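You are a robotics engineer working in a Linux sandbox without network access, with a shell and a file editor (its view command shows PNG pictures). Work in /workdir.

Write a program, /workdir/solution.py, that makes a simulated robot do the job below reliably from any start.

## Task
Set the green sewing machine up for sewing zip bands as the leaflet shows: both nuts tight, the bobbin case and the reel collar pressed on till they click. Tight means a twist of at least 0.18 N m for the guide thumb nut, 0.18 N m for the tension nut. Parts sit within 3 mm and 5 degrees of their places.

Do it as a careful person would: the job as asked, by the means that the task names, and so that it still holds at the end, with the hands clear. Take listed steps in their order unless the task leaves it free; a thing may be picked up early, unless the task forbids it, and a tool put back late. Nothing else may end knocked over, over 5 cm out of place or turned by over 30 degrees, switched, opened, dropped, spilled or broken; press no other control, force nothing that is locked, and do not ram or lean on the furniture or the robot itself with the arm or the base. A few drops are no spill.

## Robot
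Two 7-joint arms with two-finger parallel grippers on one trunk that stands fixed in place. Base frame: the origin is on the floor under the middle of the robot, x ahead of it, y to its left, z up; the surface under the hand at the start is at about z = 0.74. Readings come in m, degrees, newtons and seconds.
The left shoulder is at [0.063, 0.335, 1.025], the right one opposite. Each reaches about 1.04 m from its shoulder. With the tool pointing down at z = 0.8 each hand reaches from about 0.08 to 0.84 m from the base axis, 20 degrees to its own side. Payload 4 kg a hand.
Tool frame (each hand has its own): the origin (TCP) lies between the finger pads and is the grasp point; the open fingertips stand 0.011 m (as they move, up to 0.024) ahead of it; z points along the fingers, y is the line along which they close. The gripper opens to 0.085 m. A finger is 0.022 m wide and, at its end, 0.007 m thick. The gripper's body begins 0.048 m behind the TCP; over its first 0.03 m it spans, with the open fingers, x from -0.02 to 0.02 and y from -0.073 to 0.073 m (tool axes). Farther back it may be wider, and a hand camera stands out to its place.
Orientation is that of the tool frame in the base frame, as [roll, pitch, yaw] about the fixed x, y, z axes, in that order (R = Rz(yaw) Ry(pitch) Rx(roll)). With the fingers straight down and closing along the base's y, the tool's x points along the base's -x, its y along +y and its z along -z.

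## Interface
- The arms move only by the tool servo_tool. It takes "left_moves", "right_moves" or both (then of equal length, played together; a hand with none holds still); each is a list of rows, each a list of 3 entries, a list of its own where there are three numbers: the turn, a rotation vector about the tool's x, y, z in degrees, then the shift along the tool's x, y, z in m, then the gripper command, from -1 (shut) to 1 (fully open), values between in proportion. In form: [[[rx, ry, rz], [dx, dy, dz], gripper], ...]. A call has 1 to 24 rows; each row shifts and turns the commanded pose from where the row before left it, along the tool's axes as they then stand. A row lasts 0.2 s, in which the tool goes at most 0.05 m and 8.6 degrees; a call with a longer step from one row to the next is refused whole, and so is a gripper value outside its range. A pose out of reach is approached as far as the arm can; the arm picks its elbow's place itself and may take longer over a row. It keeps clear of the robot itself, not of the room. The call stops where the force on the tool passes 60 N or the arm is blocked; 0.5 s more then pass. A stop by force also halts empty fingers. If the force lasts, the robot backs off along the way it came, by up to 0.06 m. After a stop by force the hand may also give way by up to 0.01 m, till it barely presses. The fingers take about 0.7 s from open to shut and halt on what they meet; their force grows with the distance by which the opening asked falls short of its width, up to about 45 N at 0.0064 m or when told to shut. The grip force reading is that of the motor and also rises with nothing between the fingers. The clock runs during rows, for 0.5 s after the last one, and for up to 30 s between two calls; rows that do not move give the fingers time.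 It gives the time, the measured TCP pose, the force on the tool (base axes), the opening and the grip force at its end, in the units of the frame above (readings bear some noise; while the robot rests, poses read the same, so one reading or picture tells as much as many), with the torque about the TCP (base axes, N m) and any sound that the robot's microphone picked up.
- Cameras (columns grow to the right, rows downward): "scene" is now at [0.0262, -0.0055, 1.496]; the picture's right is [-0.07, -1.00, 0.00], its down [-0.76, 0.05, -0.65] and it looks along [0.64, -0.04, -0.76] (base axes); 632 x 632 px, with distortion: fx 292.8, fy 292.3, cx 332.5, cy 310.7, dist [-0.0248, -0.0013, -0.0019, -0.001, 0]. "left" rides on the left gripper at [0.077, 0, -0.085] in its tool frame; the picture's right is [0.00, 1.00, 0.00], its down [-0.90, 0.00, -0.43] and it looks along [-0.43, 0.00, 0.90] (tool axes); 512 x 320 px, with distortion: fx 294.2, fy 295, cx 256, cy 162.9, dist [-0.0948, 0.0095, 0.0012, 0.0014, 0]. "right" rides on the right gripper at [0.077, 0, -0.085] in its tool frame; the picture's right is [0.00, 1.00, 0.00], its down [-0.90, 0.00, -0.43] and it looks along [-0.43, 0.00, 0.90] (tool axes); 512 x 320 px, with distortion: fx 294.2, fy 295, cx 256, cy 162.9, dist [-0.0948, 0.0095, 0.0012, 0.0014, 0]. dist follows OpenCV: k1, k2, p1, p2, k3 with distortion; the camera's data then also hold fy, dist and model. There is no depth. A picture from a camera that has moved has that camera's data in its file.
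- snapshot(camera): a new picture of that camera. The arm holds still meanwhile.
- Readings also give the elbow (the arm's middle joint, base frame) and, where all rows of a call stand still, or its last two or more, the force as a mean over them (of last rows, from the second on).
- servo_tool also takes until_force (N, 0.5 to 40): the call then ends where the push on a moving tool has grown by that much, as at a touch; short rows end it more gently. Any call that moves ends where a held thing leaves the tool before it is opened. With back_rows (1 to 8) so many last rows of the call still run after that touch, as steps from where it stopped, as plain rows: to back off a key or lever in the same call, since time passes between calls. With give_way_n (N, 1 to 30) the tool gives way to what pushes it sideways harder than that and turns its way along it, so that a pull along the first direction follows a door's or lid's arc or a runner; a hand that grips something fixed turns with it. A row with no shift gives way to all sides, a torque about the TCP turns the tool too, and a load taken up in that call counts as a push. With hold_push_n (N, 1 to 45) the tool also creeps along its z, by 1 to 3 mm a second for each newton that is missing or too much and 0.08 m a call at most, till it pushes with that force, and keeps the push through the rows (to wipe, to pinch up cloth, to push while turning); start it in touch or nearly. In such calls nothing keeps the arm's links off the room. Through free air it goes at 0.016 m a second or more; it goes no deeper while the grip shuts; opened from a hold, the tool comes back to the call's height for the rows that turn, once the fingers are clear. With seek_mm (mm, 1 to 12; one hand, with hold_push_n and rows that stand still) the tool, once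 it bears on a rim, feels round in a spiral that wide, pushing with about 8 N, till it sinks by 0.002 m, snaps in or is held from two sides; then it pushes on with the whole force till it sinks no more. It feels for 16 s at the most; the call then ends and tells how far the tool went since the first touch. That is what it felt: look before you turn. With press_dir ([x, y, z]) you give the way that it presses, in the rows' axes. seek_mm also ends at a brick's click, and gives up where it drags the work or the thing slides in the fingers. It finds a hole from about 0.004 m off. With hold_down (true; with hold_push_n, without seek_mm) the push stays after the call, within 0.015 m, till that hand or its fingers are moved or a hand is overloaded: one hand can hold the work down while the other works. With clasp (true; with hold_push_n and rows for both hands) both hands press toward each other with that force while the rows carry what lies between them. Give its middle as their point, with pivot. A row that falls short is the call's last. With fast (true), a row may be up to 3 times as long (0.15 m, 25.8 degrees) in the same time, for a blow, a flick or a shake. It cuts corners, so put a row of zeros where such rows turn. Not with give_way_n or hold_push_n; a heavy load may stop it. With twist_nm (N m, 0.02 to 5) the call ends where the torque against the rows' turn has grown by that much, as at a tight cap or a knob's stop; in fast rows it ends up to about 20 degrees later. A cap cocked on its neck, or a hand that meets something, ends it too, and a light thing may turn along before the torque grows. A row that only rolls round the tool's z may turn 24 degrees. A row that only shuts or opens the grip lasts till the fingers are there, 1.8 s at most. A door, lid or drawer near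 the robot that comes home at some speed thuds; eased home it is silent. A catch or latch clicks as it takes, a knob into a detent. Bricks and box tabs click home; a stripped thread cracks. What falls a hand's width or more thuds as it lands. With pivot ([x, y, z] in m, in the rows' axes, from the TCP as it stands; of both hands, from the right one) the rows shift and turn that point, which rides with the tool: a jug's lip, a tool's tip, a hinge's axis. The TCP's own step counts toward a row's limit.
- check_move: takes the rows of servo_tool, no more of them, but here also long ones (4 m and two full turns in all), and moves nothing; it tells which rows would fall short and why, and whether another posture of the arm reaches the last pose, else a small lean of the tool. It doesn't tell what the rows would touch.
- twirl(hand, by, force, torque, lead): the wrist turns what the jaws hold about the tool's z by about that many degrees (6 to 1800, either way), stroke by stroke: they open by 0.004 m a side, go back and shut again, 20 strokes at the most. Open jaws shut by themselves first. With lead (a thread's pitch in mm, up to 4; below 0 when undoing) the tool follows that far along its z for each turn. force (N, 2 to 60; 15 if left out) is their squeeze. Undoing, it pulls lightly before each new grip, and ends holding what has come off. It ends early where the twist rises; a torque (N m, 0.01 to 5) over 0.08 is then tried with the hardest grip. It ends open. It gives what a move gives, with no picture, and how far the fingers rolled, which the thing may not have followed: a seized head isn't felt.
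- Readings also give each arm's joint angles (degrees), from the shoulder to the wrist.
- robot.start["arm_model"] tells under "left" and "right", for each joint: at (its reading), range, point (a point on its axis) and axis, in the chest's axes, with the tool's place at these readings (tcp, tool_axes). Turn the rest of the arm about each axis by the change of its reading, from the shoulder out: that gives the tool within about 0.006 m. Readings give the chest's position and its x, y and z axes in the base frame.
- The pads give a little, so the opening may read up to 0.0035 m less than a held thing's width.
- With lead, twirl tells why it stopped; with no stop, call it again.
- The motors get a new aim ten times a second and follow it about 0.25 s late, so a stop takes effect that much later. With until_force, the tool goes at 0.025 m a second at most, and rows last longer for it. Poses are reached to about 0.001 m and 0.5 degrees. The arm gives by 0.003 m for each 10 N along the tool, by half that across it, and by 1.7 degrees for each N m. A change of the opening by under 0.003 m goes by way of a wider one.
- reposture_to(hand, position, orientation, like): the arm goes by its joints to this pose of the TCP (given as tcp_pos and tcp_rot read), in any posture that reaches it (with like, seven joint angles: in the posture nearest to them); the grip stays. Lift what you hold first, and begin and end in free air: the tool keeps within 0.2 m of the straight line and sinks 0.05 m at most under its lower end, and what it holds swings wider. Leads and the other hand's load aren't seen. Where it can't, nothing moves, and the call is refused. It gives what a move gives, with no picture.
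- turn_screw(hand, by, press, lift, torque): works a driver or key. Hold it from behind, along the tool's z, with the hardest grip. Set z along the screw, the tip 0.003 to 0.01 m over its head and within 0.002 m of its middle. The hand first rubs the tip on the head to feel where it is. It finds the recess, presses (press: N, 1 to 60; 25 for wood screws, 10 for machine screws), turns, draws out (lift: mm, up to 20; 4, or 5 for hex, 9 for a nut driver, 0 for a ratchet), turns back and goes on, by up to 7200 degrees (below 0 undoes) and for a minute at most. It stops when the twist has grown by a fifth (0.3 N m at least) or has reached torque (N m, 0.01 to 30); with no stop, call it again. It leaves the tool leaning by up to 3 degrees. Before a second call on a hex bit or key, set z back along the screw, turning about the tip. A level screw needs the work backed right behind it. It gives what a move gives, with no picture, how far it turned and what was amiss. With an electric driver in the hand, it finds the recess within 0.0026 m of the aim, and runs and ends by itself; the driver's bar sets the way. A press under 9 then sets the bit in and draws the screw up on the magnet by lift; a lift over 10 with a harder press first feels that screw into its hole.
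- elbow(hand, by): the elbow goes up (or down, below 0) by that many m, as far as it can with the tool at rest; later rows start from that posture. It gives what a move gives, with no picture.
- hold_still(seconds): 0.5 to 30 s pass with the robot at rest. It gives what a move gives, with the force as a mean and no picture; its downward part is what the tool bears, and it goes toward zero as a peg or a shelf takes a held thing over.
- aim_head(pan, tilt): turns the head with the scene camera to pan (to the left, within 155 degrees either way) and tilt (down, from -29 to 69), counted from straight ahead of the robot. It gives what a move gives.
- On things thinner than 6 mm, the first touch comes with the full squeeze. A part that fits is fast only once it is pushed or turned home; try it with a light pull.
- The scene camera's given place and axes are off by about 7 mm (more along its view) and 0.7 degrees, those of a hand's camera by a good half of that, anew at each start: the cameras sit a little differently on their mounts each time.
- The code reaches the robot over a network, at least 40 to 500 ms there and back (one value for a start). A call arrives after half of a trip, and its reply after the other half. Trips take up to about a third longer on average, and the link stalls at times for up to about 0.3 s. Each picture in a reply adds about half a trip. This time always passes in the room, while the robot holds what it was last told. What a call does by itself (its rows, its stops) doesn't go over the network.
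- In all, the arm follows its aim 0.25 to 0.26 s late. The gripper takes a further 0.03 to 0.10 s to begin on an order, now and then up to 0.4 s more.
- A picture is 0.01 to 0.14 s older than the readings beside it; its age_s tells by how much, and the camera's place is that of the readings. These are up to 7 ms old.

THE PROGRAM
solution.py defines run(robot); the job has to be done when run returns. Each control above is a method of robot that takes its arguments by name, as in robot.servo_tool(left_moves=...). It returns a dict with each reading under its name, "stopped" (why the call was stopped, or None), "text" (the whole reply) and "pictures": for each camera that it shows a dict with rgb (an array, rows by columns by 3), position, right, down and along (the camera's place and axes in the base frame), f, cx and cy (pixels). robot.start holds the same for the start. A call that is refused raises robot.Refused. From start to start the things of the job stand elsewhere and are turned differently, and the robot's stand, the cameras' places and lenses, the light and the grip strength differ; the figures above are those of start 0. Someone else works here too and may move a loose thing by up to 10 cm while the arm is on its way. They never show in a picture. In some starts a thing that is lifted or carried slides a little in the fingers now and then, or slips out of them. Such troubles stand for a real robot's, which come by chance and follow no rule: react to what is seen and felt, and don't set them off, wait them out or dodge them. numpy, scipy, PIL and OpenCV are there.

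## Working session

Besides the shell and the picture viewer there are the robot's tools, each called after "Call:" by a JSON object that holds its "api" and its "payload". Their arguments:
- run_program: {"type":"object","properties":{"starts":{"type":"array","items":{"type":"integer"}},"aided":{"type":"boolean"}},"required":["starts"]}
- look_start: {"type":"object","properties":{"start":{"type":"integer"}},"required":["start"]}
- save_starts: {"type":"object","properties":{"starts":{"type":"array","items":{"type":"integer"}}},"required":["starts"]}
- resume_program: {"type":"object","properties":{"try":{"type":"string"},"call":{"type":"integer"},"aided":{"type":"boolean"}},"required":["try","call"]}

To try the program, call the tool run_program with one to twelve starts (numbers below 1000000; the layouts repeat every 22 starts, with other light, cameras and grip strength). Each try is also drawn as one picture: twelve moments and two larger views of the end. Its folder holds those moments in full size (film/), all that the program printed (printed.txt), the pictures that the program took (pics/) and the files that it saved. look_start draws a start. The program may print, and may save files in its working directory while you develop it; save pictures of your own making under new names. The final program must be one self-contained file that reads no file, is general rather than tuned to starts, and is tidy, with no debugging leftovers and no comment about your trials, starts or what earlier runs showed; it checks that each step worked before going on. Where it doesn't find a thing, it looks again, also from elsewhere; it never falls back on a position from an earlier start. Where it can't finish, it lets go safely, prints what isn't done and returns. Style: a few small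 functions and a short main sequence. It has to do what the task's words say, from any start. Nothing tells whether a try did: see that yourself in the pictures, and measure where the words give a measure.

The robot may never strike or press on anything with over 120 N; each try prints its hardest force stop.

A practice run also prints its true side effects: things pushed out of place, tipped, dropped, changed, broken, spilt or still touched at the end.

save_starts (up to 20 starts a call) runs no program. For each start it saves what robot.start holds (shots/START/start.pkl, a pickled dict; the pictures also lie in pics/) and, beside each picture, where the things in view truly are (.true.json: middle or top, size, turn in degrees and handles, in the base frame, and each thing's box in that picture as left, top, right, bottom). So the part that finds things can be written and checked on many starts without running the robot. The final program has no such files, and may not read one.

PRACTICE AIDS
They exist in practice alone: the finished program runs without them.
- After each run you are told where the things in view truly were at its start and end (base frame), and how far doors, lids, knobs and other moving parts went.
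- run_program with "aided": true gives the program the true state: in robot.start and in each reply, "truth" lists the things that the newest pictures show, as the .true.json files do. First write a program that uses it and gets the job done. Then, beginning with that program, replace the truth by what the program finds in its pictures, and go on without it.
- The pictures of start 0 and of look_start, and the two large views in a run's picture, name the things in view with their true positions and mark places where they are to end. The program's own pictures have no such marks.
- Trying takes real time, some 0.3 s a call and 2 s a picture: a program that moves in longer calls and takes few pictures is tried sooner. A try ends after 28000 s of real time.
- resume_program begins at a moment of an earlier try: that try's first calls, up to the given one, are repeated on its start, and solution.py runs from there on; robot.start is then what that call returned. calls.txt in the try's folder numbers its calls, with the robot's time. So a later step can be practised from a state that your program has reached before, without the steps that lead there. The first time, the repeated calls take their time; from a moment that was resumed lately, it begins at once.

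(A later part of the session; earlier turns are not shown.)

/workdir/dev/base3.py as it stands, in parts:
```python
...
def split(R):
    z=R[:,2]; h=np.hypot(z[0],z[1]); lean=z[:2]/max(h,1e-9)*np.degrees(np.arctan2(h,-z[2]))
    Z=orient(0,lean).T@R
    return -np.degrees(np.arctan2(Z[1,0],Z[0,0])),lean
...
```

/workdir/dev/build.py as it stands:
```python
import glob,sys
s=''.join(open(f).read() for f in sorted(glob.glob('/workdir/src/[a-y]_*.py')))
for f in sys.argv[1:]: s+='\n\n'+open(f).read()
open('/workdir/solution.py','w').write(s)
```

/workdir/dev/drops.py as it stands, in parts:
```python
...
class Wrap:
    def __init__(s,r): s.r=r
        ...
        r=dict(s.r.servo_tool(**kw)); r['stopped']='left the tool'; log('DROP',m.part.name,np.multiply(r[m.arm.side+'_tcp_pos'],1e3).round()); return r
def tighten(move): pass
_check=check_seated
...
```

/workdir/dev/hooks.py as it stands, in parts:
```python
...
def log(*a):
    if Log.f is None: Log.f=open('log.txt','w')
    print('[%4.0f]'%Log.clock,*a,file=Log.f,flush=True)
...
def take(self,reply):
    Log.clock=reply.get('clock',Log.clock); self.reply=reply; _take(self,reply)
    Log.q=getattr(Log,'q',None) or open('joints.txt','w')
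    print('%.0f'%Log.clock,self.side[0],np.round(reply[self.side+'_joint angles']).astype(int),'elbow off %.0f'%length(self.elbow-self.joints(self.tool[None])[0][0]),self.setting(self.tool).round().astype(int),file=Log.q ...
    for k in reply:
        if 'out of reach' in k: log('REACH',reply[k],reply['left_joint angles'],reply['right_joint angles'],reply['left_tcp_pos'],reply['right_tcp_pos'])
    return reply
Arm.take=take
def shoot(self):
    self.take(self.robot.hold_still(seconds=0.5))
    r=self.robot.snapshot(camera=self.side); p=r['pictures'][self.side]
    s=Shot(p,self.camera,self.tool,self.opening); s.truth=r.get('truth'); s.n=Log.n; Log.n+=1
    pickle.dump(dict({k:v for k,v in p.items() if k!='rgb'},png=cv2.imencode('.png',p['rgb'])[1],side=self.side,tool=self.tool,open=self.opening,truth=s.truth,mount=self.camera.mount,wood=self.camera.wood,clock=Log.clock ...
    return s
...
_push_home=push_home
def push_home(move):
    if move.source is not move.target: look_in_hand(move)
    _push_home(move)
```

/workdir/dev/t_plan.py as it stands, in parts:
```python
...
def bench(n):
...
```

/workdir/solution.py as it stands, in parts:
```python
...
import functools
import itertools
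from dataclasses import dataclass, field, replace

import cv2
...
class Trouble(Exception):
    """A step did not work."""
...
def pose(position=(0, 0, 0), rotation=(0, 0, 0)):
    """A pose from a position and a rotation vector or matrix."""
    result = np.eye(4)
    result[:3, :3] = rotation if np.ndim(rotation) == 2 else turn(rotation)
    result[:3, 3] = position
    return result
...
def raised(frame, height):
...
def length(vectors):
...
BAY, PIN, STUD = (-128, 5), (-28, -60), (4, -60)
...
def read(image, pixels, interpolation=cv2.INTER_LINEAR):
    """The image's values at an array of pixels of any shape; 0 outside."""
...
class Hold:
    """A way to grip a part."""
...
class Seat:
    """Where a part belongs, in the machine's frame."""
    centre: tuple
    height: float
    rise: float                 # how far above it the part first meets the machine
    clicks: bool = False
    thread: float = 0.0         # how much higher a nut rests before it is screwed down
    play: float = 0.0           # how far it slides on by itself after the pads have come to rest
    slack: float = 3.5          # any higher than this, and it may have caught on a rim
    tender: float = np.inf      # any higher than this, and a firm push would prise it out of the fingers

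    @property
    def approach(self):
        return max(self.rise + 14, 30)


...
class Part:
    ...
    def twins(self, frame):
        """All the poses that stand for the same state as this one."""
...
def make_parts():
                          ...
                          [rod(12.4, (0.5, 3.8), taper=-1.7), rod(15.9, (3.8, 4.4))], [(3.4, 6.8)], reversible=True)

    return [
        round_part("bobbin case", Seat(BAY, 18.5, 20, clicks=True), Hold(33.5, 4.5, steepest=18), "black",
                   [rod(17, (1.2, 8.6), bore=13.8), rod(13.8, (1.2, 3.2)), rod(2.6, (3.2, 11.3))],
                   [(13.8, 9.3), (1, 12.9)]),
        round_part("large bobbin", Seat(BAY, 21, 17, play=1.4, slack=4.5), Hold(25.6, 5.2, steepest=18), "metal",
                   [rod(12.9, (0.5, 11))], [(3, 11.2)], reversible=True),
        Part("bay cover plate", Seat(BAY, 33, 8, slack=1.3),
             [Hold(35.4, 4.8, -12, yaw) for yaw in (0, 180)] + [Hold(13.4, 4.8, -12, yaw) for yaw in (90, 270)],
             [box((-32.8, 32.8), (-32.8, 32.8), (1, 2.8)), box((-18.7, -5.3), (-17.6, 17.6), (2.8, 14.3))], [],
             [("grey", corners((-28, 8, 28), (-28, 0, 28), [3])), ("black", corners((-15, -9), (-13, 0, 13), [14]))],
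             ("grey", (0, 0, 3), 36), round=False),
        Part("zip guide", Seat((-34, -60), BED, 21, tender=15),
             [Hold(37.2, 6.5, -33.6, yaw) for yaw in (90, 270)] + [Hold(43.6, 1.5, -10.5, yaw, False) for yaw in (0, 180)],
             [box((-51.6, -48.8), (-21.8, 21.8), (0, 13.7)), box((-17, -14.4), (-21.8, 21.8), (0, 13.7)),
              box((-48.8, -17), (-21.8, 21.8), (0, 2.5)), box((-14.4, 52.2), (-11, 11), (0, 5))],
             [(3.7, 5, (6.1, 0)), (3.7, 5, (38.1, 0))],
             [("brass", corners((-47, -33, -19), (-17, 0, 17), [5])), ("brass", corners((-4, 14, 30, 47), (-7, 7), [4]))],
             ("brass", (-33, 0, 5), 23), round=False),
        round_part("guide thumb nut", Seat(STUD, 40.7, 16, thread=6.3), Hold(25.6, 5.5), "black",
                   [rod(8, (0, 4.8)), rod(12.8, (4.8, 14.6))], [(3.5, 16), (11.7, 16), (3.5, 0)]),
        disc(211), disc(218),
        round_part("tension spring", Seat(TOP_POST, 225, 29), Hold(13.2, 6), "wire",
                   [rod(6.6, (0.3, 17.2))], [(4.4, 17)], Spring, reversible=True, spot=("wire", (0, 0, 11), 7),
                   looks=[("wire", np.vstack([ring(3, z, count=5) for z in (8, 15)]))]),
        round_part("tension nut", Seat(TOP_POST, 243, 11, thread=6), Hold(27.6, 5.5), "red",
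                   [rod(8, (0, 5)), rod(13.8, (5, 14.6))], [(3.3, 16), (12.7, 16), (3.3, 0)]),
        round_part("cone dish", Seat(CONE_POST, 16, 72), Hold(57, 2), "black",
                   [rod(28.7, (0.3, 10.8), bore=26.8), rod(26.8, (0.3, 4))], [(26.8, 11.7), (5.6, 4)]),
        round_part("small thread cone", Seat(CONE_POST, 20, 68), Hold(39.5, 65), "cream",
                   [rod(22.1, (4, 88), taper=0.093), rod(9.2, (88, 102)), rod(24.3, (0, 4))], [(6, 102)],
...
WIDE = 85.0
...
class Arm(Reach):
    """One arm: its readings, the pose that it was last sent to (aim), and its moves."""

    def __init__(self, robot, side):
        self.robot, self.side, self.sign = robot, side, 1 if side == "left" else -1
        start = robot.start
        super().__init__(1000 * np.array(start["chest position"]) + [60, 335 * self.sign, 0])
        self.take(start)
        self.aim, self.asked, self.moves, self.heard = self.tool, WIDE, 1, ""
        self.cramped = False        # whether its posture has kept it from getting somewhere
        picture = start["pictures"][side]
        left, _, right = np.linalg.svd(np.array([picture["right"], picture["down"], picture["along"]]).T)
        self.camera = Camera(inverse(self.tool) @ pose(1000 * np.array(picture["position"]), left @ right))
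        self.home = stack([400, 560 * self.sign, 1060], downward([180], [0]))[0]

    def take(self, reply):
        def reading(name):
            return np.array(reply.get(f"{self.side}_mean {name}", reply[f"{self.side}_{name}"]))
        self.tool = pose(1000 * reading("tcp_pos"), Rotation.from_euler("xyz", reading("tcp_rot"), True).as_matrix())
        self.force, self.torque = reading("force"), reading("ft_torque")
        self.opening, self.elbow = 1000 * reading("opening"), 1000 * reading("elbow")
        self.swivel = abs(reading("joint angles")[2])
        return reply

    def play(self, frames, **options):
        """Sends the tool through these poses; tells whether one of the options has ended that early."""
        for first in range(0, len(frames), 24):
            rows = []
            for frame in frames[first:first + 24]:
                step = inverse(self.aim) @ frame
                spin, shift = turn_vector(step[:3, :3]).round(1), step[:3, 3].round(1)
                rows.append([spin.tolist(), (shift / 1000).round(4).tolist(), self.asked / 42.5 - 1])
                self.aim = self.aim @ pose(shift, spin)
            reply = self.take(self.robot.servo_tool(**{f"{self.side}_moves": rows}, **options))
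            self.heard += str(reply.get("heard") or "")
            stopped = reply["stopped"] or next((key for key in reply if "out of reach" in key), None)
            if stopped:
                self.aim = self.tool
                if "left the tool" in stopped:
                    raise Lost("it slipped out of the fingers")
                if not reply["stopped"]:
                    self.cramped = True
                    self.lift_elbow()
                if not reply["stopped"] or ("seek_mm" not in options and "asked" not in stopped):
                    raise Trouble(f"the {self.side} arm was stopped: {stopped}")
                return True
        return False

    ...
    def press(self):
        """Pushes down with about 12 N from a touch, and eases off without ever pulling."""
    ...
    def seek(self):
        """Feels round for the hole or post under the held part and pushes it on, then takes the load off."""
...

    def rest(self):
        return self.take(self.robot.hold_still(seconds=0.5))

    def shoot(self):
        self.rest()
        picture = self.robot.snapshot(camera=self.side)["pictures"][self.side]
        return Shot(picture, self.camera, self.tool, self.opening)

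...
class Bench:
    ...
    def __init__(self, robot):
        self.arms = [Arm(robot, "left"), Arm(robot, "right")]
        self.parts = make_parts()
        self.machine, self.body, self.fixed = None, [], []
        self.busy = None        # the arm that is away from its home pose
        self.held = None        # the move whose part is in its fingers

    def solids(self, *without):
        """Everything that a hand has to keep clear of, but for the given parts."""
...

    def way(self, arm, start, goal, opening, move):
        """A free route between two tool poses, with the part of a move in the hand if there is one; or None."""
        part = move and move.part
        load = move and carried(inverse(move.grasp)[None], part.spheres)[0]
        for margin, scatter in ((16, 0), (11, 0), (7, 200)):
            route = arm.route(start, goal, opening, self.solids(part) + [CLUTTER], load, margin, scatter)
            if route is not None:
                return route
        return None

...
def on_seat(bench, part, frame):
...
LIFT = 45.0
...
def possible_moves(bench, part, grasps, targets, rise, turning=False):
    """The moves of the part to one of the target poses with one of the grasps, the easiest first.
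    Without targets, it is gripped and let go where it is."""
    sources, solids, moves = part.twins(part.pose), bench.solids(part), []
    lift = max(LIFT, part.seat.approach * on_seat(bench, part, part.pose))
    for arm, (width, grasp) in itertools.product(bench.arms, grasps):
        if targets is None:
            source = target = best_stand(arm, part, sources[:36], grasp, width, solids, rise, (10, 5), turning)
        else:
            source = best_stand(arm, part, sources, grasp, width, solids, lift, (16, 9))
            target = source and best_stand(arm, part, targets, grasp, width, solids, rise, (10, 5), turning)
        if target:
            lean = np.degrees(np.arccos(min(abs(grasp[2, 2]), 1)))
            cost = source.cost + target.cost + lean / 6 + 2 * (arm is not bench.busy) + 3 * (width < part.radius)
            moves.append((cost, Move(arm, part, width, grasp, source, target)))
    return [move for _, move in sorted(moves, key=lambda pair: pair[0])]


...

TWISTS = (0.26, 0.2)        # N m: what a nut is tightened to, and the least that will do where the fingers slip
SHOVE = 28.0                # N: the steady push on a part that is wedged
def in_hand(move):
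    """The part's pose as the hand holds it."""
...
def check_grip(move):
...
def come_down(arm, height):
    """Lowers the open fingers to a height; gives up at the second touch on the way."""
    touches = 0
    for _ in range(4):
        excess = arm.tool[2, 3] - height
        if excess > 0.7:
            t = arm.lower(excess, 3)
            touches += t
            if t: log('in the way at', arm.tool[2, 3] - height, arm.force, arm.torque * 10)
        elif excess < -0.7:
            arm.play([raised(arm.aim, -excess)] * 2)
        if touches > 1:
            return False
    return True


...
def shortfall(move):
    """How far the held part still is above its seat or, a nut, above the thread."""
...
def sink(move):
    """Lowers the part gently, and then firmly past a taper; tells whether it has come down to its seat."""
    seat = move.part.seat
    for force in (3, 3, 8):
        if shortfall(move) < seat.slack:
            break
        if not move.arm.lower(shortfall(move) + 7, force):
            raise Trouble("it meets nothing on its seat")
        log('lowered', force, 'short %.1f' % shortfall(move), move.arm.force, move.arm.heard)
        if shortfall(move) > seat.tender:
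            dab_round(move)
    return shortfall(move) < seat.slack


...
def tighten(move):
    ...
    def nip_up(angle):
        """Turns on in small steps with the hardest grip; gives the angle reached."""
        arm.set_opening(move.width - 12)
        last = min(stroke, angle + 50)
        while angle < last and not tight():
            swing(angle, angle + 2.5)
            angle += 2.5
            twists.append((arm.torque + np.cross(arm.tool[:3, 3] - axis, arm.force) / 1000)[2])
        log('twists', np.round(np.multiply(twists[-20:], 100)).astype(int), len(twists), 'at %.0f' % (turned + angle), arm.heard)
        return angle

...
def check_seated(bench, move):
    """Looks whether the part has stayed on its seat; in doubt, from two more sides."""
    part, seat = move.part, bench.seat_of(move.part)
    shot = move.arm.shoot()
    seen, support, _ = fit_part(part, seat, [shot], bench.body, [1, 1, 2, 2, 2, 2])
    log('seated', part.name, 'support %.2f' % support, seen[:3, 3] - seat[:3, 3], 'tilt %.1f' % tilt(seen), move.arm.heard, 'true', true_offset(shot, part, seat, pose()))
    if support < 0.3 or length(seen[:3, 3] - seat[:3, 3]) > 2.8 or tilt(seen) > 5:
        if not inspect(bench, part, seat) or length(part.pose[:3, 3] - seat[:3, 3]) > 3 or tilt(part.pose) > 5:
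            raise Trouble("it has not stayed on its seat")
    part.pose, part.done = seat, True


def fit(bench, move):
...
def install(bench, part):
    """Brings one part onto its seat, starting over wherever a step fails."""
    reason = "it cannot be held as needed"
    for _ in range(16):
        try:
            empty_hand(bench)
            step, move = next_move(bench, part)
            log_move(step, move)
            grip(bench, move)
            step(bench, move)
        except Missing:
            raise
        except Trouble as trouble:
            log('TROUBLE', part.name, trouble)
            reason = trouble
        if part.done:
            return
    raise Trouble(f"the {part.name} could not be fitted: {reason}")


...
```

```bash
cd /workdir && python - <<'E'
import re
def sub(f,a,b,n=1):
    s=open(f).read(); assert s.count(a)>=1,(f,a); assert n==0 or s.count(a)==n,(f,a,s.count(a)); open(f,'w').write(s.replace(a,b))
A,C,D,E,G,H=('src/%s.py'%x for x in 'a_geometry c_parts d_arm e_bench g_handling h_main'.split())
sub(A,"import itertools\n","import itertools\nimport re\n")
sub(D,'''    def __init__(self, robot, side):
        self.robot, self.side, self.sign = robot, side, 1 if side == "left" else -1
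''','''    def __init__(self, robot, side, clicks):
        self.robot, self.side, self.sign, self.clicks = robot, side, 1 if side == "left" else -1, clicks
''')
sub(D,'self.aim, self.asked, self.moves, self.heard = self.tool, WIDE, 1, ""','self.aim, self.asked, self.moves = self.tool, WIDE, 1')
sub(D,'''    def take(self, reply):
''','''    def listen(self, reply):
        self.clicks += re.findall("snap|pop", str(reply.get("heard")))
        return reply

    def take(self, reply):
''')
sub(D,'''[2])
        return reply
''','''[2])
        return self.listen(reply)
''')
sub(D,'''            self.heard += str(reply.get("heard") or "")
''','')
sub(D,'''    def rest(self):
        return self.take(self.robot.hold_still(seconds=0.5))

    def shoot(self):
        self.rest()
        picture = self.robot.snapshot(camera=self.side)["pictures"][self.side]
''','''    def shoot(self):
        self.take(self.robot.hold_still(seconds=0.5))
        picture = self.listen(self.robot.snapshot(camera=self.side))["pictures"][self.side]
''')
sub(E,'''        self.arms = [Arm(robot, "left"), Arm(robot, "right")]
''','''        self.clicks = []        # the snaps and pops heard since work on the present part began
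        self.arms = [Arm(robot, side, self.clicks) for side in ("left", "right")]
''')
sub(E,'''    def way(self''','''    def snapped_in(self, part):
        """Whether the part has clicked if it has to, and nothing has popped out since."""
        return self.clicks[-1] == "snap" if self.clicks else not part.seat.clicks

    def way(self''')
sub(C,'''    tender: float''','''    pushes: tuple = (3, 3, 8)   # N: how hard it is lowered, one time after the other, before feeling round
    tender: float''')
sub(C,'Seat(BAY, 33, 8, slack=1.3)','Seat(BAY, 33, 8, slack=1.3, pushes=(3,))')
sub(C,'Hold(13.2, 6)','Hold(13.2, 8.7)')
sub(G,'for force in (3, 3, 8):','for force in seat.pushes:')
sub(G,'"""Lowers the part gently, and then firmly past a taper; tells','"""Lowers the part gently, and then more firmly; tells')
sub(G,"move.arm.force, move.arm.heard)","move.arm.force, move.arm.clicks)")
s=open(G).read()
a=s.index('def push_home'); b=s.index('def tighten')
s=s[:a]+'''def push_home(bench, move):
    """Brings the part down onto its seat, feeling round where it meets a rim, and presses on it till what has to
    click has snapped in."""
    arm, part = move.arm, move.part
    for _ in range(4):
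        if sink(move):
            if part.seat.clicks or not bench.snapped_in(part):
                arm.press()
                log('pressed', 'short %.1f' % shortfall(move), arm.force, arm.clicks)
            if bench.snapped_in(part):
                return check_grip(move)
        arm.seek()
        log('sought', 'short %.1f' % shortfall(move), in_hand(move)[:2, 3] - move.target.pose[:2, 3], arm.reply['stopped'], arm.clicks)
        if length(in_hand(move)[:2, 3] - move.target.pose[:2, 3]) > 6:
            break
    raise Trouble("it does not go onto its seat")


'''+s[b:]
s=s.replace("(turned + angle), arm.heard)","(turned + angle), arm.clicks)").replace("move.arm.heard, 'true'","move.arm.clicks, 'true'")
s=s.replace('''            raise Trouble("it has not stayed on its seat")
''','''            raise Trouble("it has not stayed on its seat")
    if not bench.snapped_in(part):
        raise Trouble("it has popped out again")
''').replace("    push_home(move)\n","    push_home(bench, move)\n").replace("TWISTS = (0.26, 0.2)","TWISTS = (0.28, 0.2)")
s=s.replace('''gives up at the second touch on the way."""''','''tells whether they got there, or nearly, before a second touch."""''')
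s=s.replace('''        if touches > 1:
            return False''','''        if touches > 1:
            return arm.tool[2, 3] - height < 1.5''')
s=s.replace('''    sources, solids, moves = part.twins(part.pose), bench.solids(part), []
    lift = max(LIFT, part.seat.approach * on_seat(bench, part, part.pose))
''','''    seated, solids, moves = on_seat(bench, part, part.pose), bench.solids(part), []
    sources, lift = part.twins(raised(part.pose, part.seat.play * seated)), max(LIFT, part.seat.approach * seated)
''')
open(G,'w').write(s)
sub(H,'''    reason = "it cannot be held as needed"
''','''    reason = "it cannot be held as needed"
    bench.clicks.clear()
''')
s=open('dev/hooks.py').read()
s=s.replace("r=self.robot.snapshot(camera=self.side); p=","r=self.listen(self.robot.snapshot(camera=self.side)); p=")
s=s.replace("def push_home(move):","def push_home(bench,move):").replace("    _push_home(move)","    _push_home(bench,move)")
s=s.replace("    for k in reply:\n","    if reply.get('heard'): log('heard',repr(reply['heard']))\n    for k in reply:\n")
open('dev/hooks.py','w').write(s)
E
grep -n "heard\|\.rest()" src/*.py; python dev/build.py dev/hooks.py dev/drops.py && python -c "import ast;ast.parse(open('solution.py').read())"
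```

```text
src/d_arm.py:168:        self.clicks += re.findall("snap|pop", str(reply.get("heard")))
src/e_bench.py:37:        self.clicks = []        # the snaps and pops heard since work on the present part began
```

Call:
{"api": "run_program", "payload": {"starts": [0,1,3,5,8,12,16,20], "aided": true}}

```text
start 0: the program ran to its end; ended at 2587 s after 1343 calls; force stops 0; side effects: none; picture: runs/044_start0/film.png
truly, at the start (base frame, m): large bobbin middle [0.466, 0.312, 0.761], turned -93.0 degrees; bay cover plate middle [0.629, 0.423, 0.747], turned -84.0 degrees; zip guide middle [0.826, -0.108, 0.747], turned -148.0 degrees; tension disc middle [0.512, -0.429, 0.759], turned -104.0 degrees; tension disc middle [0.496, -0.495, 0.759], turned -104.0 degrees; tension spring middle [0.524, 0.368, 0.749], turned 91.0 degrees; cone dish middle [0.647, -0.468, 0.761], turned -104.0 degrees; small thread cone middle [0.791, -0.473, 0.791], turned 84.0 degrees; zip reel middle [0.73, 0.063, 0.755], turned -177.0 degrees; bobbin case middle [0.472, 0.14, 0.746], turned -14.0 degrees; guide thumb nut middle [0.527, -0.29, 0.758], turned 103.0 degrees; tension nut middle [0.453, 0.086, 0.748], turned 75.0 degrees; reel collar middle [0.546, 0.22, 0.754], turned -20.0 degrees
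truly, at the end (base frame, m): large bobbin middle [0.576, 0.064, 0.77], turned 39.0 degrees; bay cover plate middle [0.629, 0.423, 0.747], turned -84.0 degrees; zip guide middle [0.528, -0.046, 0.783], turned -90.0 degrees; tension disc middle [0.603, -0.085, 0.954], turned -94.0 degrees; tension disc middle [0.605, -0.091, 0.973], turned 28.0 degrees; tension spring middle [0.524, 0.368, 0.749], turned 91.0 degrees; cone dish middle [0.607, -0.301, 0.761], turned -59.0 degrees; small thread cone middle [0.607, -0.303, 0.811], turned 123.0 degrees; zip reel middle [0.551, 0.143, 0.769], turned 0.0 degrees; bobbin case middle [0.592, 0.048, 0.765], turned 47.0 degrees; guide thumb nut middle [0.527, -0.084, 0.795], turned 23.0 degrees; tension nut middle [0.453, 0.086, 0.748], turned 75.0 degrees; reel collar middle [0.552, 0.142, 0.791], turned 151.0 degrees; brass thumb nut middle [0.587, 0.775, 0.86], turned -90.0 degrees; scrap tray middle [0.567, 0.57, 0.752], turned -90.0 degrees; parts block middle [0.571, -0.481, 0.748], turned -104.0 degrees

start 1: the program ran to its end; ended at 1636 s after 843 calls; force stops 0; side effects: none; picture: runs/044_start1/film.png
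truly, at the start (base frame, m): large bobbin middle [0.577, 0.365, 0.761], turned -90.0 degrees; bay cover plate middle [0.757, 0.467, 0.747], turned -114.0 degrees; zip guide middle [0.832, -0.423, 0.747], turned -130.0 degrees; tension disc middle [0.577, -0.357, 0.759], turned -90.0 degrees; tension disc middle [0.577, -0.425, 0.759], turned -90.0 degrees; tension spring middle [0.586, 0.312, 0.757], turned -109.0 degrees; cone dish middle [0.717, -0.362, 0.761], turned -90.0 degrees; small thread cone middle [0.882, -0.198, 0.791], turned -41.0 degrees; zip reel middle [0.488, 0.067, 0.755], turned -179.0 degrees; bobbin case middle [0.587, 0.253, 0.751], turned -134.0 degrees; guide thumb nut middle [0.439, -0.405, 0.748], turned 69.0 degrees; tension nut middle [0.743, 0.202, 0.751], turned -103.0 degrees; reel collar middle [0.655, 0.189, 0.756], turned -152.0 degrees
truly, at the end (base frame, m): bay cover plate middle [0.641, 0.099, 0.78], turned -90.0 degrees; zip guide middle [0.577, 0.003, 0.783], turned -90.0 degrees; tension disc middle [0.675, -0.053, 0.779], turned 40.0 degrees; tension disc middle [0.651, -0.035, 0.954], turned 151.0 degrees; tension spring middle [0.586, 0.312, 0.757], turned -109.0 degrees; cone dish middle [0.658, -0.252, 0.761], turned -62.0 degrees; small thread cone middle [0.658, -0.253, 0.811], turned 40.0 degrees; zip reel middle [0.602, 0.193, 0.769], turned -141.0 degrees; guide thumb nut middle [0.577, -0.034, 0.795], turned -29.0 degrees; tension nut middle [0.743, 0.202, 0.751], turned -103.0 degrees; reel collar middle [0.602, 0.192, 0.791], turned -1.0 degrees; scrap tray middle [0.617, 0.62, 0.752], turned -90.0 degrees; seat spring middle [0.637, 0.825, 0.821], turned -90.0 degrees; parts block middle [0.647,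 -0.392, 0.748], turned -90.0 degrees

start 3: the program ran to its end; ended at 4338 s after 1685 calls; force stops 0; side effects: none; picture: runs/044_start3/film.png
truly, at the start (base frame, m): large bobbin middle [0.537, 0.36, 0.761], turned -93.0 degrees; bay cover plate middle [0.699, 0.261, 0.755], turned -79.0 degrees; zip guide middle [0.711, -0.566, 0.747], turned 161.0 degrees; tension disc middle [0.522, -0.404, 0.759], turned -87.0 degrees; tension disc middle [0.526, -0.471, 0.759], turned -87.0 degrees; tension spring middle [0.512, 0.191, 0.749], turned 83.0 degrees; cone dish middle [0.662, -0.4, 0.761], turned -87.0 degrees; small thread cone middle [0.804, -0.207, 0.791], turned 36.0 degrees; zip reel middle [0.747, 0.097, 0.755], turned -16.0 degrees; bobbin case middle [0.439, 0.195, 0.746], turned 31.0 degrees; guide thumb nut middle [0.875, -0.233, 0.748], turned -59.0 degrees; tension nut middle [0.439, 0.066, 0.748], turned -73.0 degrees; reel collar middle [0.599, 0.122, 0.756], turned 143.0 degrees; parts block middle [0.605, 0.324, 0.748], turned -93.0 degrees
truly, at the end (base frame, m): large bobbin middle [0.537, 0.36, 0.761], turned -93.0 degrees; bay cover plate middle [0.699, 0.261, 0.755], turned -79.0 degrees; zip guide middle [0.526, -0.046, 0.783], turned -90.0 degrees; tension disc middle [0.602, -0.085, 0.961], turned -154.0 degrees; tension spring middle [0.551, -0.151, 0.783], turned -50.0 degrees; cone dish middle [0.607, -0.302, 0.761], turned -28.0 degrees; small thread cone middle [0.7, -0.292, 0.768], turned 177.0 degrees; zip reel middle [0.552, 0.141, 0.769], turned 143.0 degrees; bobbin case middle [0.452, 0.119, 0.746], turned 26.0 degrees; guide thumb nut middle [0.527, -0.084, 0.795], turned -31.0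 degrees; tension nut middle [0.439, 0.066, 0.748], turned -73.0 degrees; reel collar middle [0.552, 0.142, 0.791], turned -35.0 degrees; brass thumb nut middle [0.587, 0.775, 0.86], turned -90.0 degrees; scrap tray middle [0.567, 0.57, 0.752], turned -90.0 degrees; seat spring middle [0.587, 0.775, 0.821], turned -90.0 degrees; parts block middle [0.594, -0.434, 0.748], turned -87.0 degrees

start 5: the program ran to its end; ended at 2455 s after 1320 calls; force stops 0; side effects: none; picture: runs/044_start5/film.png
truly, at the start (base frame, m): large bobbin middle [0.502, 0.457, 0.761], turned -91.0 degrees; bay cover plate middle [0.653, 0.249, 0.757], turned -161.0 degrees; zip guide middle [0.699, -0.442, 0.754], turned -149.0 degrees; tension disc middle [0.528, -0.363, 0.759], turned -79.0 degrees; tension disc middle [0.541, -0.43, 0.759], turned -79.0 degrees; tension spring middle [0.459, 0.119, 0.749], turned -102.0 degrees; cone dish middle [0.667, -0.342, 0.761], turned -79.0 degrees; small thread cone middle [0.827, -0.117, 0.791], turned 23.0 degrees; zip reel middle [0.829, 0.016, 0.755], turned 50.0 degrees; bobbin case middle [0.757, 0.372, 0.746], turned 113.0 degrees; guide thumb nut middle [0.624, -0.219, 0.758], turned -129.0 degrees; tension nut middle [0.485, 0.315, 0.748], turned 17.0 degrees; reel collar middle [0.763, 0.477, 0.746], turned -87.0 degrees
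truly, at the end (base frame, m): bay cover plate middle [0.593, 0.148, 0.78], turned -90.0 degrees; zip guide middle [0.527, 0.054, 0.783], turned -90.0 degrees; tension disc middle [0.62, -0.002, 0.961], turned 50.0 degrees; tension disc middle [0.541, -0.43, 0.759], turned -79.0 degrees; tension spring middle [0.459, 0.119, 0.749], turned -102.0 degrees; cone dish middle [0.608, -0.202, 0.761], turned -23.0 degrees; small thread cone middle [0.608, -0.202, 0.811], turned 63.0 degrees; zip reel middle [0.553, 0.242, 0.769], turned 11.0 degrees; guide thumb nut middle [0.387, -0.344, 0.753], turned -47.0 degrees; tension nut middle [0.487, 0.315, 0.748], turned 15.0 degrees; reel collar middle [0.552, 0.242, 0.791], turned -14.0 degrees; scrap tray middle [0.567, 0.67, 0.752], turned -90.0 degrees; parts block middle [0.574, 0.422, 0.748], turned -90.0 degrees; parts block middle [0.604, -0.384, 0.748], turned -79.0 degrees; folded yellow t-shirt middle [0.439, -0.875, 0.771], turned -89.0 degrees; seat spring middle [0.587, 0.875, 0.821], turned -90.0 degrees

start 8: the program ran to its end; ended at 2124 s after 1088 calls; force stops 0; side effects: zm disc0 on the floor; picture: runs/044_start8/film.png
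truly, at the start (base frame, m): large bobbin middle [0.507, 0.299, 0.761], turned -90.0 degrees; bay cover plate middle [0.699, 0.32, 0.753], turned 37.0 degrees; zip guide middle [0.726, -0.325, 0.747], turned -99.0 degrees; tension disc middle [0.452, -0.407, 0.759], turned -101.0 degrees; tension disc middle [0.438, -0.474, 0.759], turned -101.0 degrees; tension spring middle [0.474, 0.378, 0.749], turned 8.0 degrees; cone dish middle [0.588, -0.44, 0.761], turned -101.0 degrees; small thread cone middle [0.771, -0.066, 0.791], turned 50.0 degrees; bobbin case middle [0.428, -0.01, 0.746], turned -124.0 degrees; guide thumb nut middle [0.547, -0.299, 0.758], turned 158.0 degrees; tension nut middle [0.643, 0.402, 0.748], turned -21.0 degrees; reel collar middle [0.427, 0.352, 0.746], turned 66.0 degrees; parts block middle [0.577, 0.266, 0.748], turned -90.0 degrees
truly, at the end (base frame, m): bay cover plate middle [0.592, 0.048, 0.78], turned -90.0 degrees; zip guide middle [0.527, -0.046, 0.783], turned -90.0 degrees; tension disc middle [0.438, -0.474, 0.759], turned -101.0 degrees; tension spring middle [0.474, 0.378, 0.749], turned 8.0 degrees; cone dish middle [0.607, -0.302, 0.761], turned -57.0 degrees; small thread cone middle [0.607, -0.302, 0.811], turned -53.0 degrees; zip reel middle [0.551, 0.142, 0.769], turned 73.0 degrees; guide thumb nut middle [0.527, -0.084, 0.795], turned 144.0 degrees; tension nut middle [0.643, 0.402, 0.748], turned -21.0 degrees; reel collar middle [0.552, 0.142, 0.791], turned 97.0 degrees; brass thumb nut middle [0.581, 0.773, 0.86], turned -92.0 degrees; parts block middle [0.513, -0.455, 0.748], turned -101.0 degrees; scrap tray middle [0.567, 0.57, 0.752], turned -90.0 degrees; seat spring middle [0.581, 0.773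, 0.821], turned -91.0 degrees; mounting bar middle [0.583, 0.858, 0.862], turned -91.0 degrees

start 12: the program crashed; ended at 897 s after 427 calls; force stops 0; side effects: none; picture: runs/044_start12/film.png
truly, at the start (base frame, m): large bobbin middle [0.527, 0.415, 0.761], turned -90.0 degrees; bay cover plate middle [0.733, 0.462, 0.752], turned 64.0 degrees; tension disc middle [0.525, -0.303, 0.759], turned -88.0 degrees; tension disc middle [0.527, -0.371, 0.759], turned -88.0 degrees; tension spring middle [0.454, 0.246, 0.749], turned 146.0 degrees; cone dish middle [0.666, -0.304, 0.761], turned -88.0 degrees; small thread cone middle [0.557, -0.486, 0.791], turned 125.0 degrees; zip reel middle [0.738, 0.269, 0.755], turned 83.0 degrees; bobbin case middle [0.602, 0.269, 0.756], turned 124.0 degrees; tension nut middle [0.353, 0.346, 0.748], turned -171.0 degrees; reel collar middle [0.543, 0.506, 0.746], turned -125.0 degrees
truly, at the end (base frame, m): bay cover plate middle [0.591, 0.149, 0.78], turned -90.0 degrees; zip guide middle [0.526, 0.054, 0.783], turned -90.0 degrees; tension disc middle [0.525, -0.303, 0.759], turned -88.0 degrees; tension disc middle [0.527, -0.371, 0.759], turned -88.0 degrees; tension spring middle [0.454, 0.246, 0.749], turned 146.0 degrees; cone dish middle [0.666, -0.304, 0.761], turned -88.0 degrees; small thread cone middle [0.557, -0.486, 0.791], turned 125.0 degrees; zip reel middle [0.738, 0.269, 0.755], turned 83.0 degrees; guide thumb nut middle [0.989, 0.04, 0.753], turned -81.0 degrees; tension nut middle [0.353, 0.346, 0.748], turned -171.0 degrees; reel collar middle [0.543, 0.506, 0.746], turned -125.0 degrees; parts block middle [0.596, -0.336, 0.748], turned -88.0 degrees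; scrap tray middle [0.567, 0.67, 0.752], turned -90.0 degrees; parts block middle [0.597, 0.382, 0.748], turned -90.0 degrees; seat spring middle [0.587, 0.875, 0.821], turned -90.0 degrees
Traceback (most recent call last):
  File "solution.py", line 1934, in run
    _run2(Wrap(robot))
    ~~~~~^^^^^^^^^^^^^
  File "solution.py", line 1882, in run
    try: _run(robot)
         ~~~~^^^^^^^
  File "solution.py", line 1827, in run
    install(bench, part)
    ~~~~~~~^^^^^^^^^^^^^
  File "solution.py", line 1928, in install
    try: _install(bench,part)
         ~~~~~~~~^^^^^^^^^^^^
  File "solution.py", line 1794, in install
    step, move = next_move(bench, part)
                 ~~~~~~~~~^^^^^^^^^^^^^
  File "solution.py", line 1769, in next_move
    locate(bench, part)
    ~~~~~~^^^^^^^^^^^^^
  File "solution.py", line 1356, in locate
    shots = inspect(bench, part, guess)
  File "solution.py", line 1877, in inspect
    r=_inspect(bench,part,guess)
  File "solution.py", line 1323, in inspect
    best, sure = best_sighting(bench, part, guess, shots)
                 ~~~~~~~~~~~~~^^^^^^^^^^^^^^^^^^^^^^^^^^^
  File "solution.py", line 1306, in best_sighting
    found += sightings(part, shots, bench.machine, bench.solids(part), 3, 20 if part.round else 14)
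             ~~~~~~~~~^^^^^^^^^^^^^^^^^^^^^^^^^^^^^^^^^^^^^^^^^^^^^^^^^^^^^^^^^^^^^^^^^^^^^^^^^^^^^
  File "solution.py", line 833, in sightings
    match = colour_match(part, frames, shots, [solid.moved(machine) for solid in BODY])
  File "solution.py", line 718, in colour_match
    seen = shot.sees(middles, solids)
  File "solution.py", line 296, in sees
    seen = read(self.clear, self.project(points), cv2.INTER_NEAREST) > 0
           ~~~~^^^^^^^^^^^^^^^^^^^^^^^^^^^^^^^^^^^^^^^^^^^^^^^^^^^^^
  File "solution.py", line 320, in read
    flat = np.clip(pixels, -9, 9999).astype(np.float32).reshape(len(pixels), -1, 2)
ValueError: cannot reshape array of size 0 into shape (0,newaxis,2)

start 16: the program crashed; ended at 1598 s after 803 calls; force stops 0; side effects: zm tension nut is still touched; picture: runs/044_start16/film.png
truly, at the start (base frame, m): large bobbin middle [0.54, 0.349, 0.761], turned -104.0 degrees; bay cover plate middle [0.677, 0.385, 0.752], turned -179.0 degrees; zip guide middle [0.827, -0.457, 0.747], turned -172.0 degrees; tension disc middle [0.51, -0.443, 0.759], turned -99.0 degrees; tension disc middle [0.499, -0.51, 0.759], turned -99.0 degrees; tension spring middle [0.485, 0.271, 0.757], turned -54.0 degrees; cone dish middle [0.647, -0.47, 0.761], turned -99.0 degrees; small thread cone middle [0.745, -0.207, 0.791], turned 35.0 degrees; zip reel middle [0.828, -0.085, 0.755], turned -58.0 degrees; bobbin case middle [0.534, 0.231, 0.75], turned -162.0 degrees; guide thumb nut middle [0.754, -0.303, 0.748], turned 58.0 degrees; tension nut middle [0.426, 0.054, 0.748], turned 42.0 degrees; reel collar middle [0.654, 0.123, 0.756], turned 61.0 degrees
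truly, at the end (base frame, m): bay cover plate middle [0.592, 0.048, 0.78], turned -89.0 degrees; zip guide middle [0.527, -0.046, 0.783], turned -90.0 degrees; tension disc middle [0.602, -0.085, 0.954], turned -97.0 degrees; tension disc middle [0.602, -0.086, 0.961], turned 92.0 degrees; tension spring middle [0.603, -0.084, 0.974], turned 123.0 degrees; cone dish middle [0.647, -0.47, 0.761], turned -99.0 degrees; small thread cone middle [0.745, -0.207, 0.791], turned 35.0 degrees; zip reel middle [0.828, -0.085, 0.755], turned -58.0 degrees; guide thumb nut middle [0.527, -0.084, 0.795], turned -65.0 degrees; tension nut middle [0.138, -0.027, 0.748], turned 12.0 degrees; reel collar middle [0.654, 0.123, 0.756], turned 61.0 degrees; scrap tray middle [0.567, 0.57, 0.752], turned -90.0 degrees; seat spring middle [0.587, 0.775, 0.821], turned -90.0 degrees; mounting bar middle [0.587, 0.86, 0.862], turned -90.0 degrees
Traceback (most recent call last):
  File "solution.py", line 1934, in run
    _run2(Wrap(robot))
    ~~~~~^^^^^^^^^^^^^
  File "solution.py", line 1882, in run
    try: _run(robot)
         ~~~~^^^^^^^
  File "solution.py", line 1827, in run
    install(bench, part)
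    ~~~~~~~^^^^^^^^^^^^^
  File "solution.py", line 1928, in install
    try: _install(bench,part)
         ~~~~~~~~^^^^^^^^^^^^
  File "solution.py", line 1794, in install
    step, move = next_move(bench, part)
                 ~~~~~~~~~^^^^^^^^^^^^^
  File "solution.py", line 1769, in next_move
    locate(bench, part)
    ~~~~~~^^^^^^^^^^^^^
  File "solution.py", line 1359, in locate
    take_stock(bench, bench.survey())
    ~~~~~~~~~~^^^^^^^^^^^^^^^^^^^^^^^
  File "solution.py", line 1286, in take_stock
    any(inspect(bench, part, lead) for lead in part.leads[:2] + nooks + part.leads[2:])
    ~~~^^^^^^^^^^^^^^^^^^^^^^^^^^^^^^^^^^^^^^^^^^^^^^^^^^^^^^^^^^^^^^^^^^^^^^^^^^^^^^^^
  File "solution.py", line 1286, in <genexpr>
    any(inspect(bench, part, lead) for lead in part.leads[:2] + nooks + part.leads[2:])
        ~~~~~~~^^^^^^^^^^^^^^^^^^^
  File "solution.py", line 1877, in inspect
    r=_inspect(bench,part,guess)
  File "solution.py", line 1323, in inspect
    best, sure = best_sighting(bench, part, guess, shots)
                 ~~~~~~~~~~~~~^^^^^^^^^^^^^^^^^^^^^^^^^^^
  File "solution.py", line 1306, in best_sighting
    found += sightings(part, shots, bench.machine, bench.solids(part), 3, 20 if part.round else 14)
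             ~~~~~~~~~^^^^^^^^^^^^^^^^^^^^^^^^^^^^^^^^^^^^^^^^^^^^^^^^^^^^^^^^^^^^^^^^^^^^^^^^^^^^^
  File "solution.py", line 833, in sightings
    match = colour_match(part, frames, shots, [solid.moved(machine) for solid in BODY])
  File "solution.py", line 718, in colour_match
    seen = shot.sees(middles, solids)
  File "solution.py", line 296, in sees
    seen = read(self.clear, self.project(points), cv2.INTER_NEAREST) > 0
           ~~~~^^^^^^^^^^^^^^^^^^^^^^^^^^^^^^^^^^^^^^^^^^^^^^^^^^^^^
  File "solution.py", line 320, in read
    flat = np.clip(pixels, -9, 9999).astype(np.float32).reshape(len(pixels), -1, 2)
ValueError: cannot reshape array of size 0 into shape (0,newaxis,2)

start 20: the program crashed; ended at 1889 s after 954 calls; force stops 0; side effects: zm collar on the floor; picture: runs/044_start20/film.png
truly, at the start (base frame, m): large bobbin middle [0.523, 0.407, 0.761], turned -91.0 degrees; bay cover plate middle [0.679, 0.351, 0.755], turned 92.0 degrees; zip guide middle [0.535, -0.214, 0.757], turned 113.0 degrees; tension disc middle [0.48, -0.308, 0.759], turned -91.0 degrees; tension disc middle [0.479, -0.376, 0.759], turned -91.0 degrees; cone dish middle [0.62, -0.314, 0.761], turned -91.0 degrees; small thread cone middle [0.721, -0.479, 0.791], turned -30.0 degrees; zip reel middle [0.425, 0.032, 0.755], turned -142.0 degrees; bobbin case middle [0.458, 0.485, 0.746], turned -179.0 degrees; guide thumb nut middle [0.765, -0.188, 0.748], turned -20.0 degrees; tension nut middle [0.633, 0.521, 0.748], turned 13.0 degrees; parts block middle [0.549, -0.343, 0.748], turned -91.0 degrees
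truly, at the end (base frame, m): bay cover plate middle [0.591, 0.148, 0.78], turned -90.0 degrees; zip guide middle [0.526, 0.054, 0.783], turned -90.0 degrees; tension disc middle [0.602, 0.015, 0.954], turned 163.0 degrees; tension disc middle [0.602, 0.015, 0.961], turned 179.0 degrees; tension spring middle [0.602, 0.016, 0.974], turned 74.0 degrees; cone dish middle [0.607, -0.202, 0.761], turned -53.0 degrees; small thread cone middle [0.607, -0.201, 0.811], turned 29.0 degrees; zip reel middle [0.552, 0.243, 0.769], turned -62.0 degrees; guide thumb nut middle [0.527, 0.016, 0.795], turned 163.0 degrees; tension nut middle [0.602, 0.015, 0.997], turned -42.0 degrees; reel collar middle [-0.429, 0.507, 0.014], turned -30.0 degrees; parts block middle [0.592, 0.373, 0.748], turned -91.0 degrees; parts block middle [0.549, -0.343, 0.748], turned -91.0 degrees; folded yellow t-shirt middle [0.439, -0.875, 0.771], turned -89.0 degrees; folded yellow t-shirt middle [0.442, -0.871, 0.75], turned -91.0 degrees; leaflet middle [0.833, 0.4, 0.873], turned -92.0 degrees
Traceback (most recent call last):
  File "solution.py", line 1934, in run
    _run2(Wrap(robot))
    ~~~~~^^^^^^^^^^^^^
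  File "solution.py", line 1882, in run
    try: _run(robot)
         ~~~~^^^^^^^
  File "solution.py", line 1827, in run
    install(bench, part)
    ~~~~~~~^^^^^^^^^^^^^
  File "solution.py", line 1928, in install
    try: _install(bench,part)
         ~~~~~~~~^^^^^^^^^^^^
  File "solution.py", line 1794, in install
    step, move = next_move(bench, part)
                 ~~~~~~~~~^^^^^^^^^^^^^
  File "solution.py", line 1769, in next_move
    locate(bench, part)
    ~~~~~~^^^^^^^^^^^^^
  File "solution.py", line 1356, in locate
    shots = inspect(bench, part, guess)
  File "solution.py", line 1877, in inspect
    r=_inspect(bench,part,guess)
  File "solution.py", line 1323, in inspect
    best, sure = best_sighting(bench, part, guess, shots)
                 ~~~~~~~~~~~~~^^^^^^^^^^^^^^^^^^^^^^^^^^^
  File "solution.py", line 1306, in best_sighting
    found += sightings(part, shots, bench.machine, bench.solids(part), 3, 20 if part.round else 14)
             ~~~~~~~~~^^^^^^^^^^^^^^^^^^^^^^^^^^^^^^^^^^^^^^^^^^^^^^^^^^^^^^^^^^^^^^^^^^^^^^^^^^^^^
  File "solution.py", line 833, in sightings
    match = colour_match(part, frames, shots, [solid.moved(machine) for solid in BODY])
  File "solution.py", line 718, in colour_match
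    seen = shot.sees(middles, solids)
  File "solution.py", line 296, in sees
    seen = read(self.clear, self.project(points), cv2.INTER_NEAREST) > 0
           ~~~~^^^^^^^^^^^^^^^^^^^^^^^^^^^^^^^^^^^^^^^^^^^^^^^^^^^^^
  File "solution.py", line 320, in read
    flat = np.clip(pixels, -9, 9999).astype(np.float32).reshape(len(pixels), -1, 2)
ValueError: cannot reshape array of size 0 into shape (0,newaxis,2)
```

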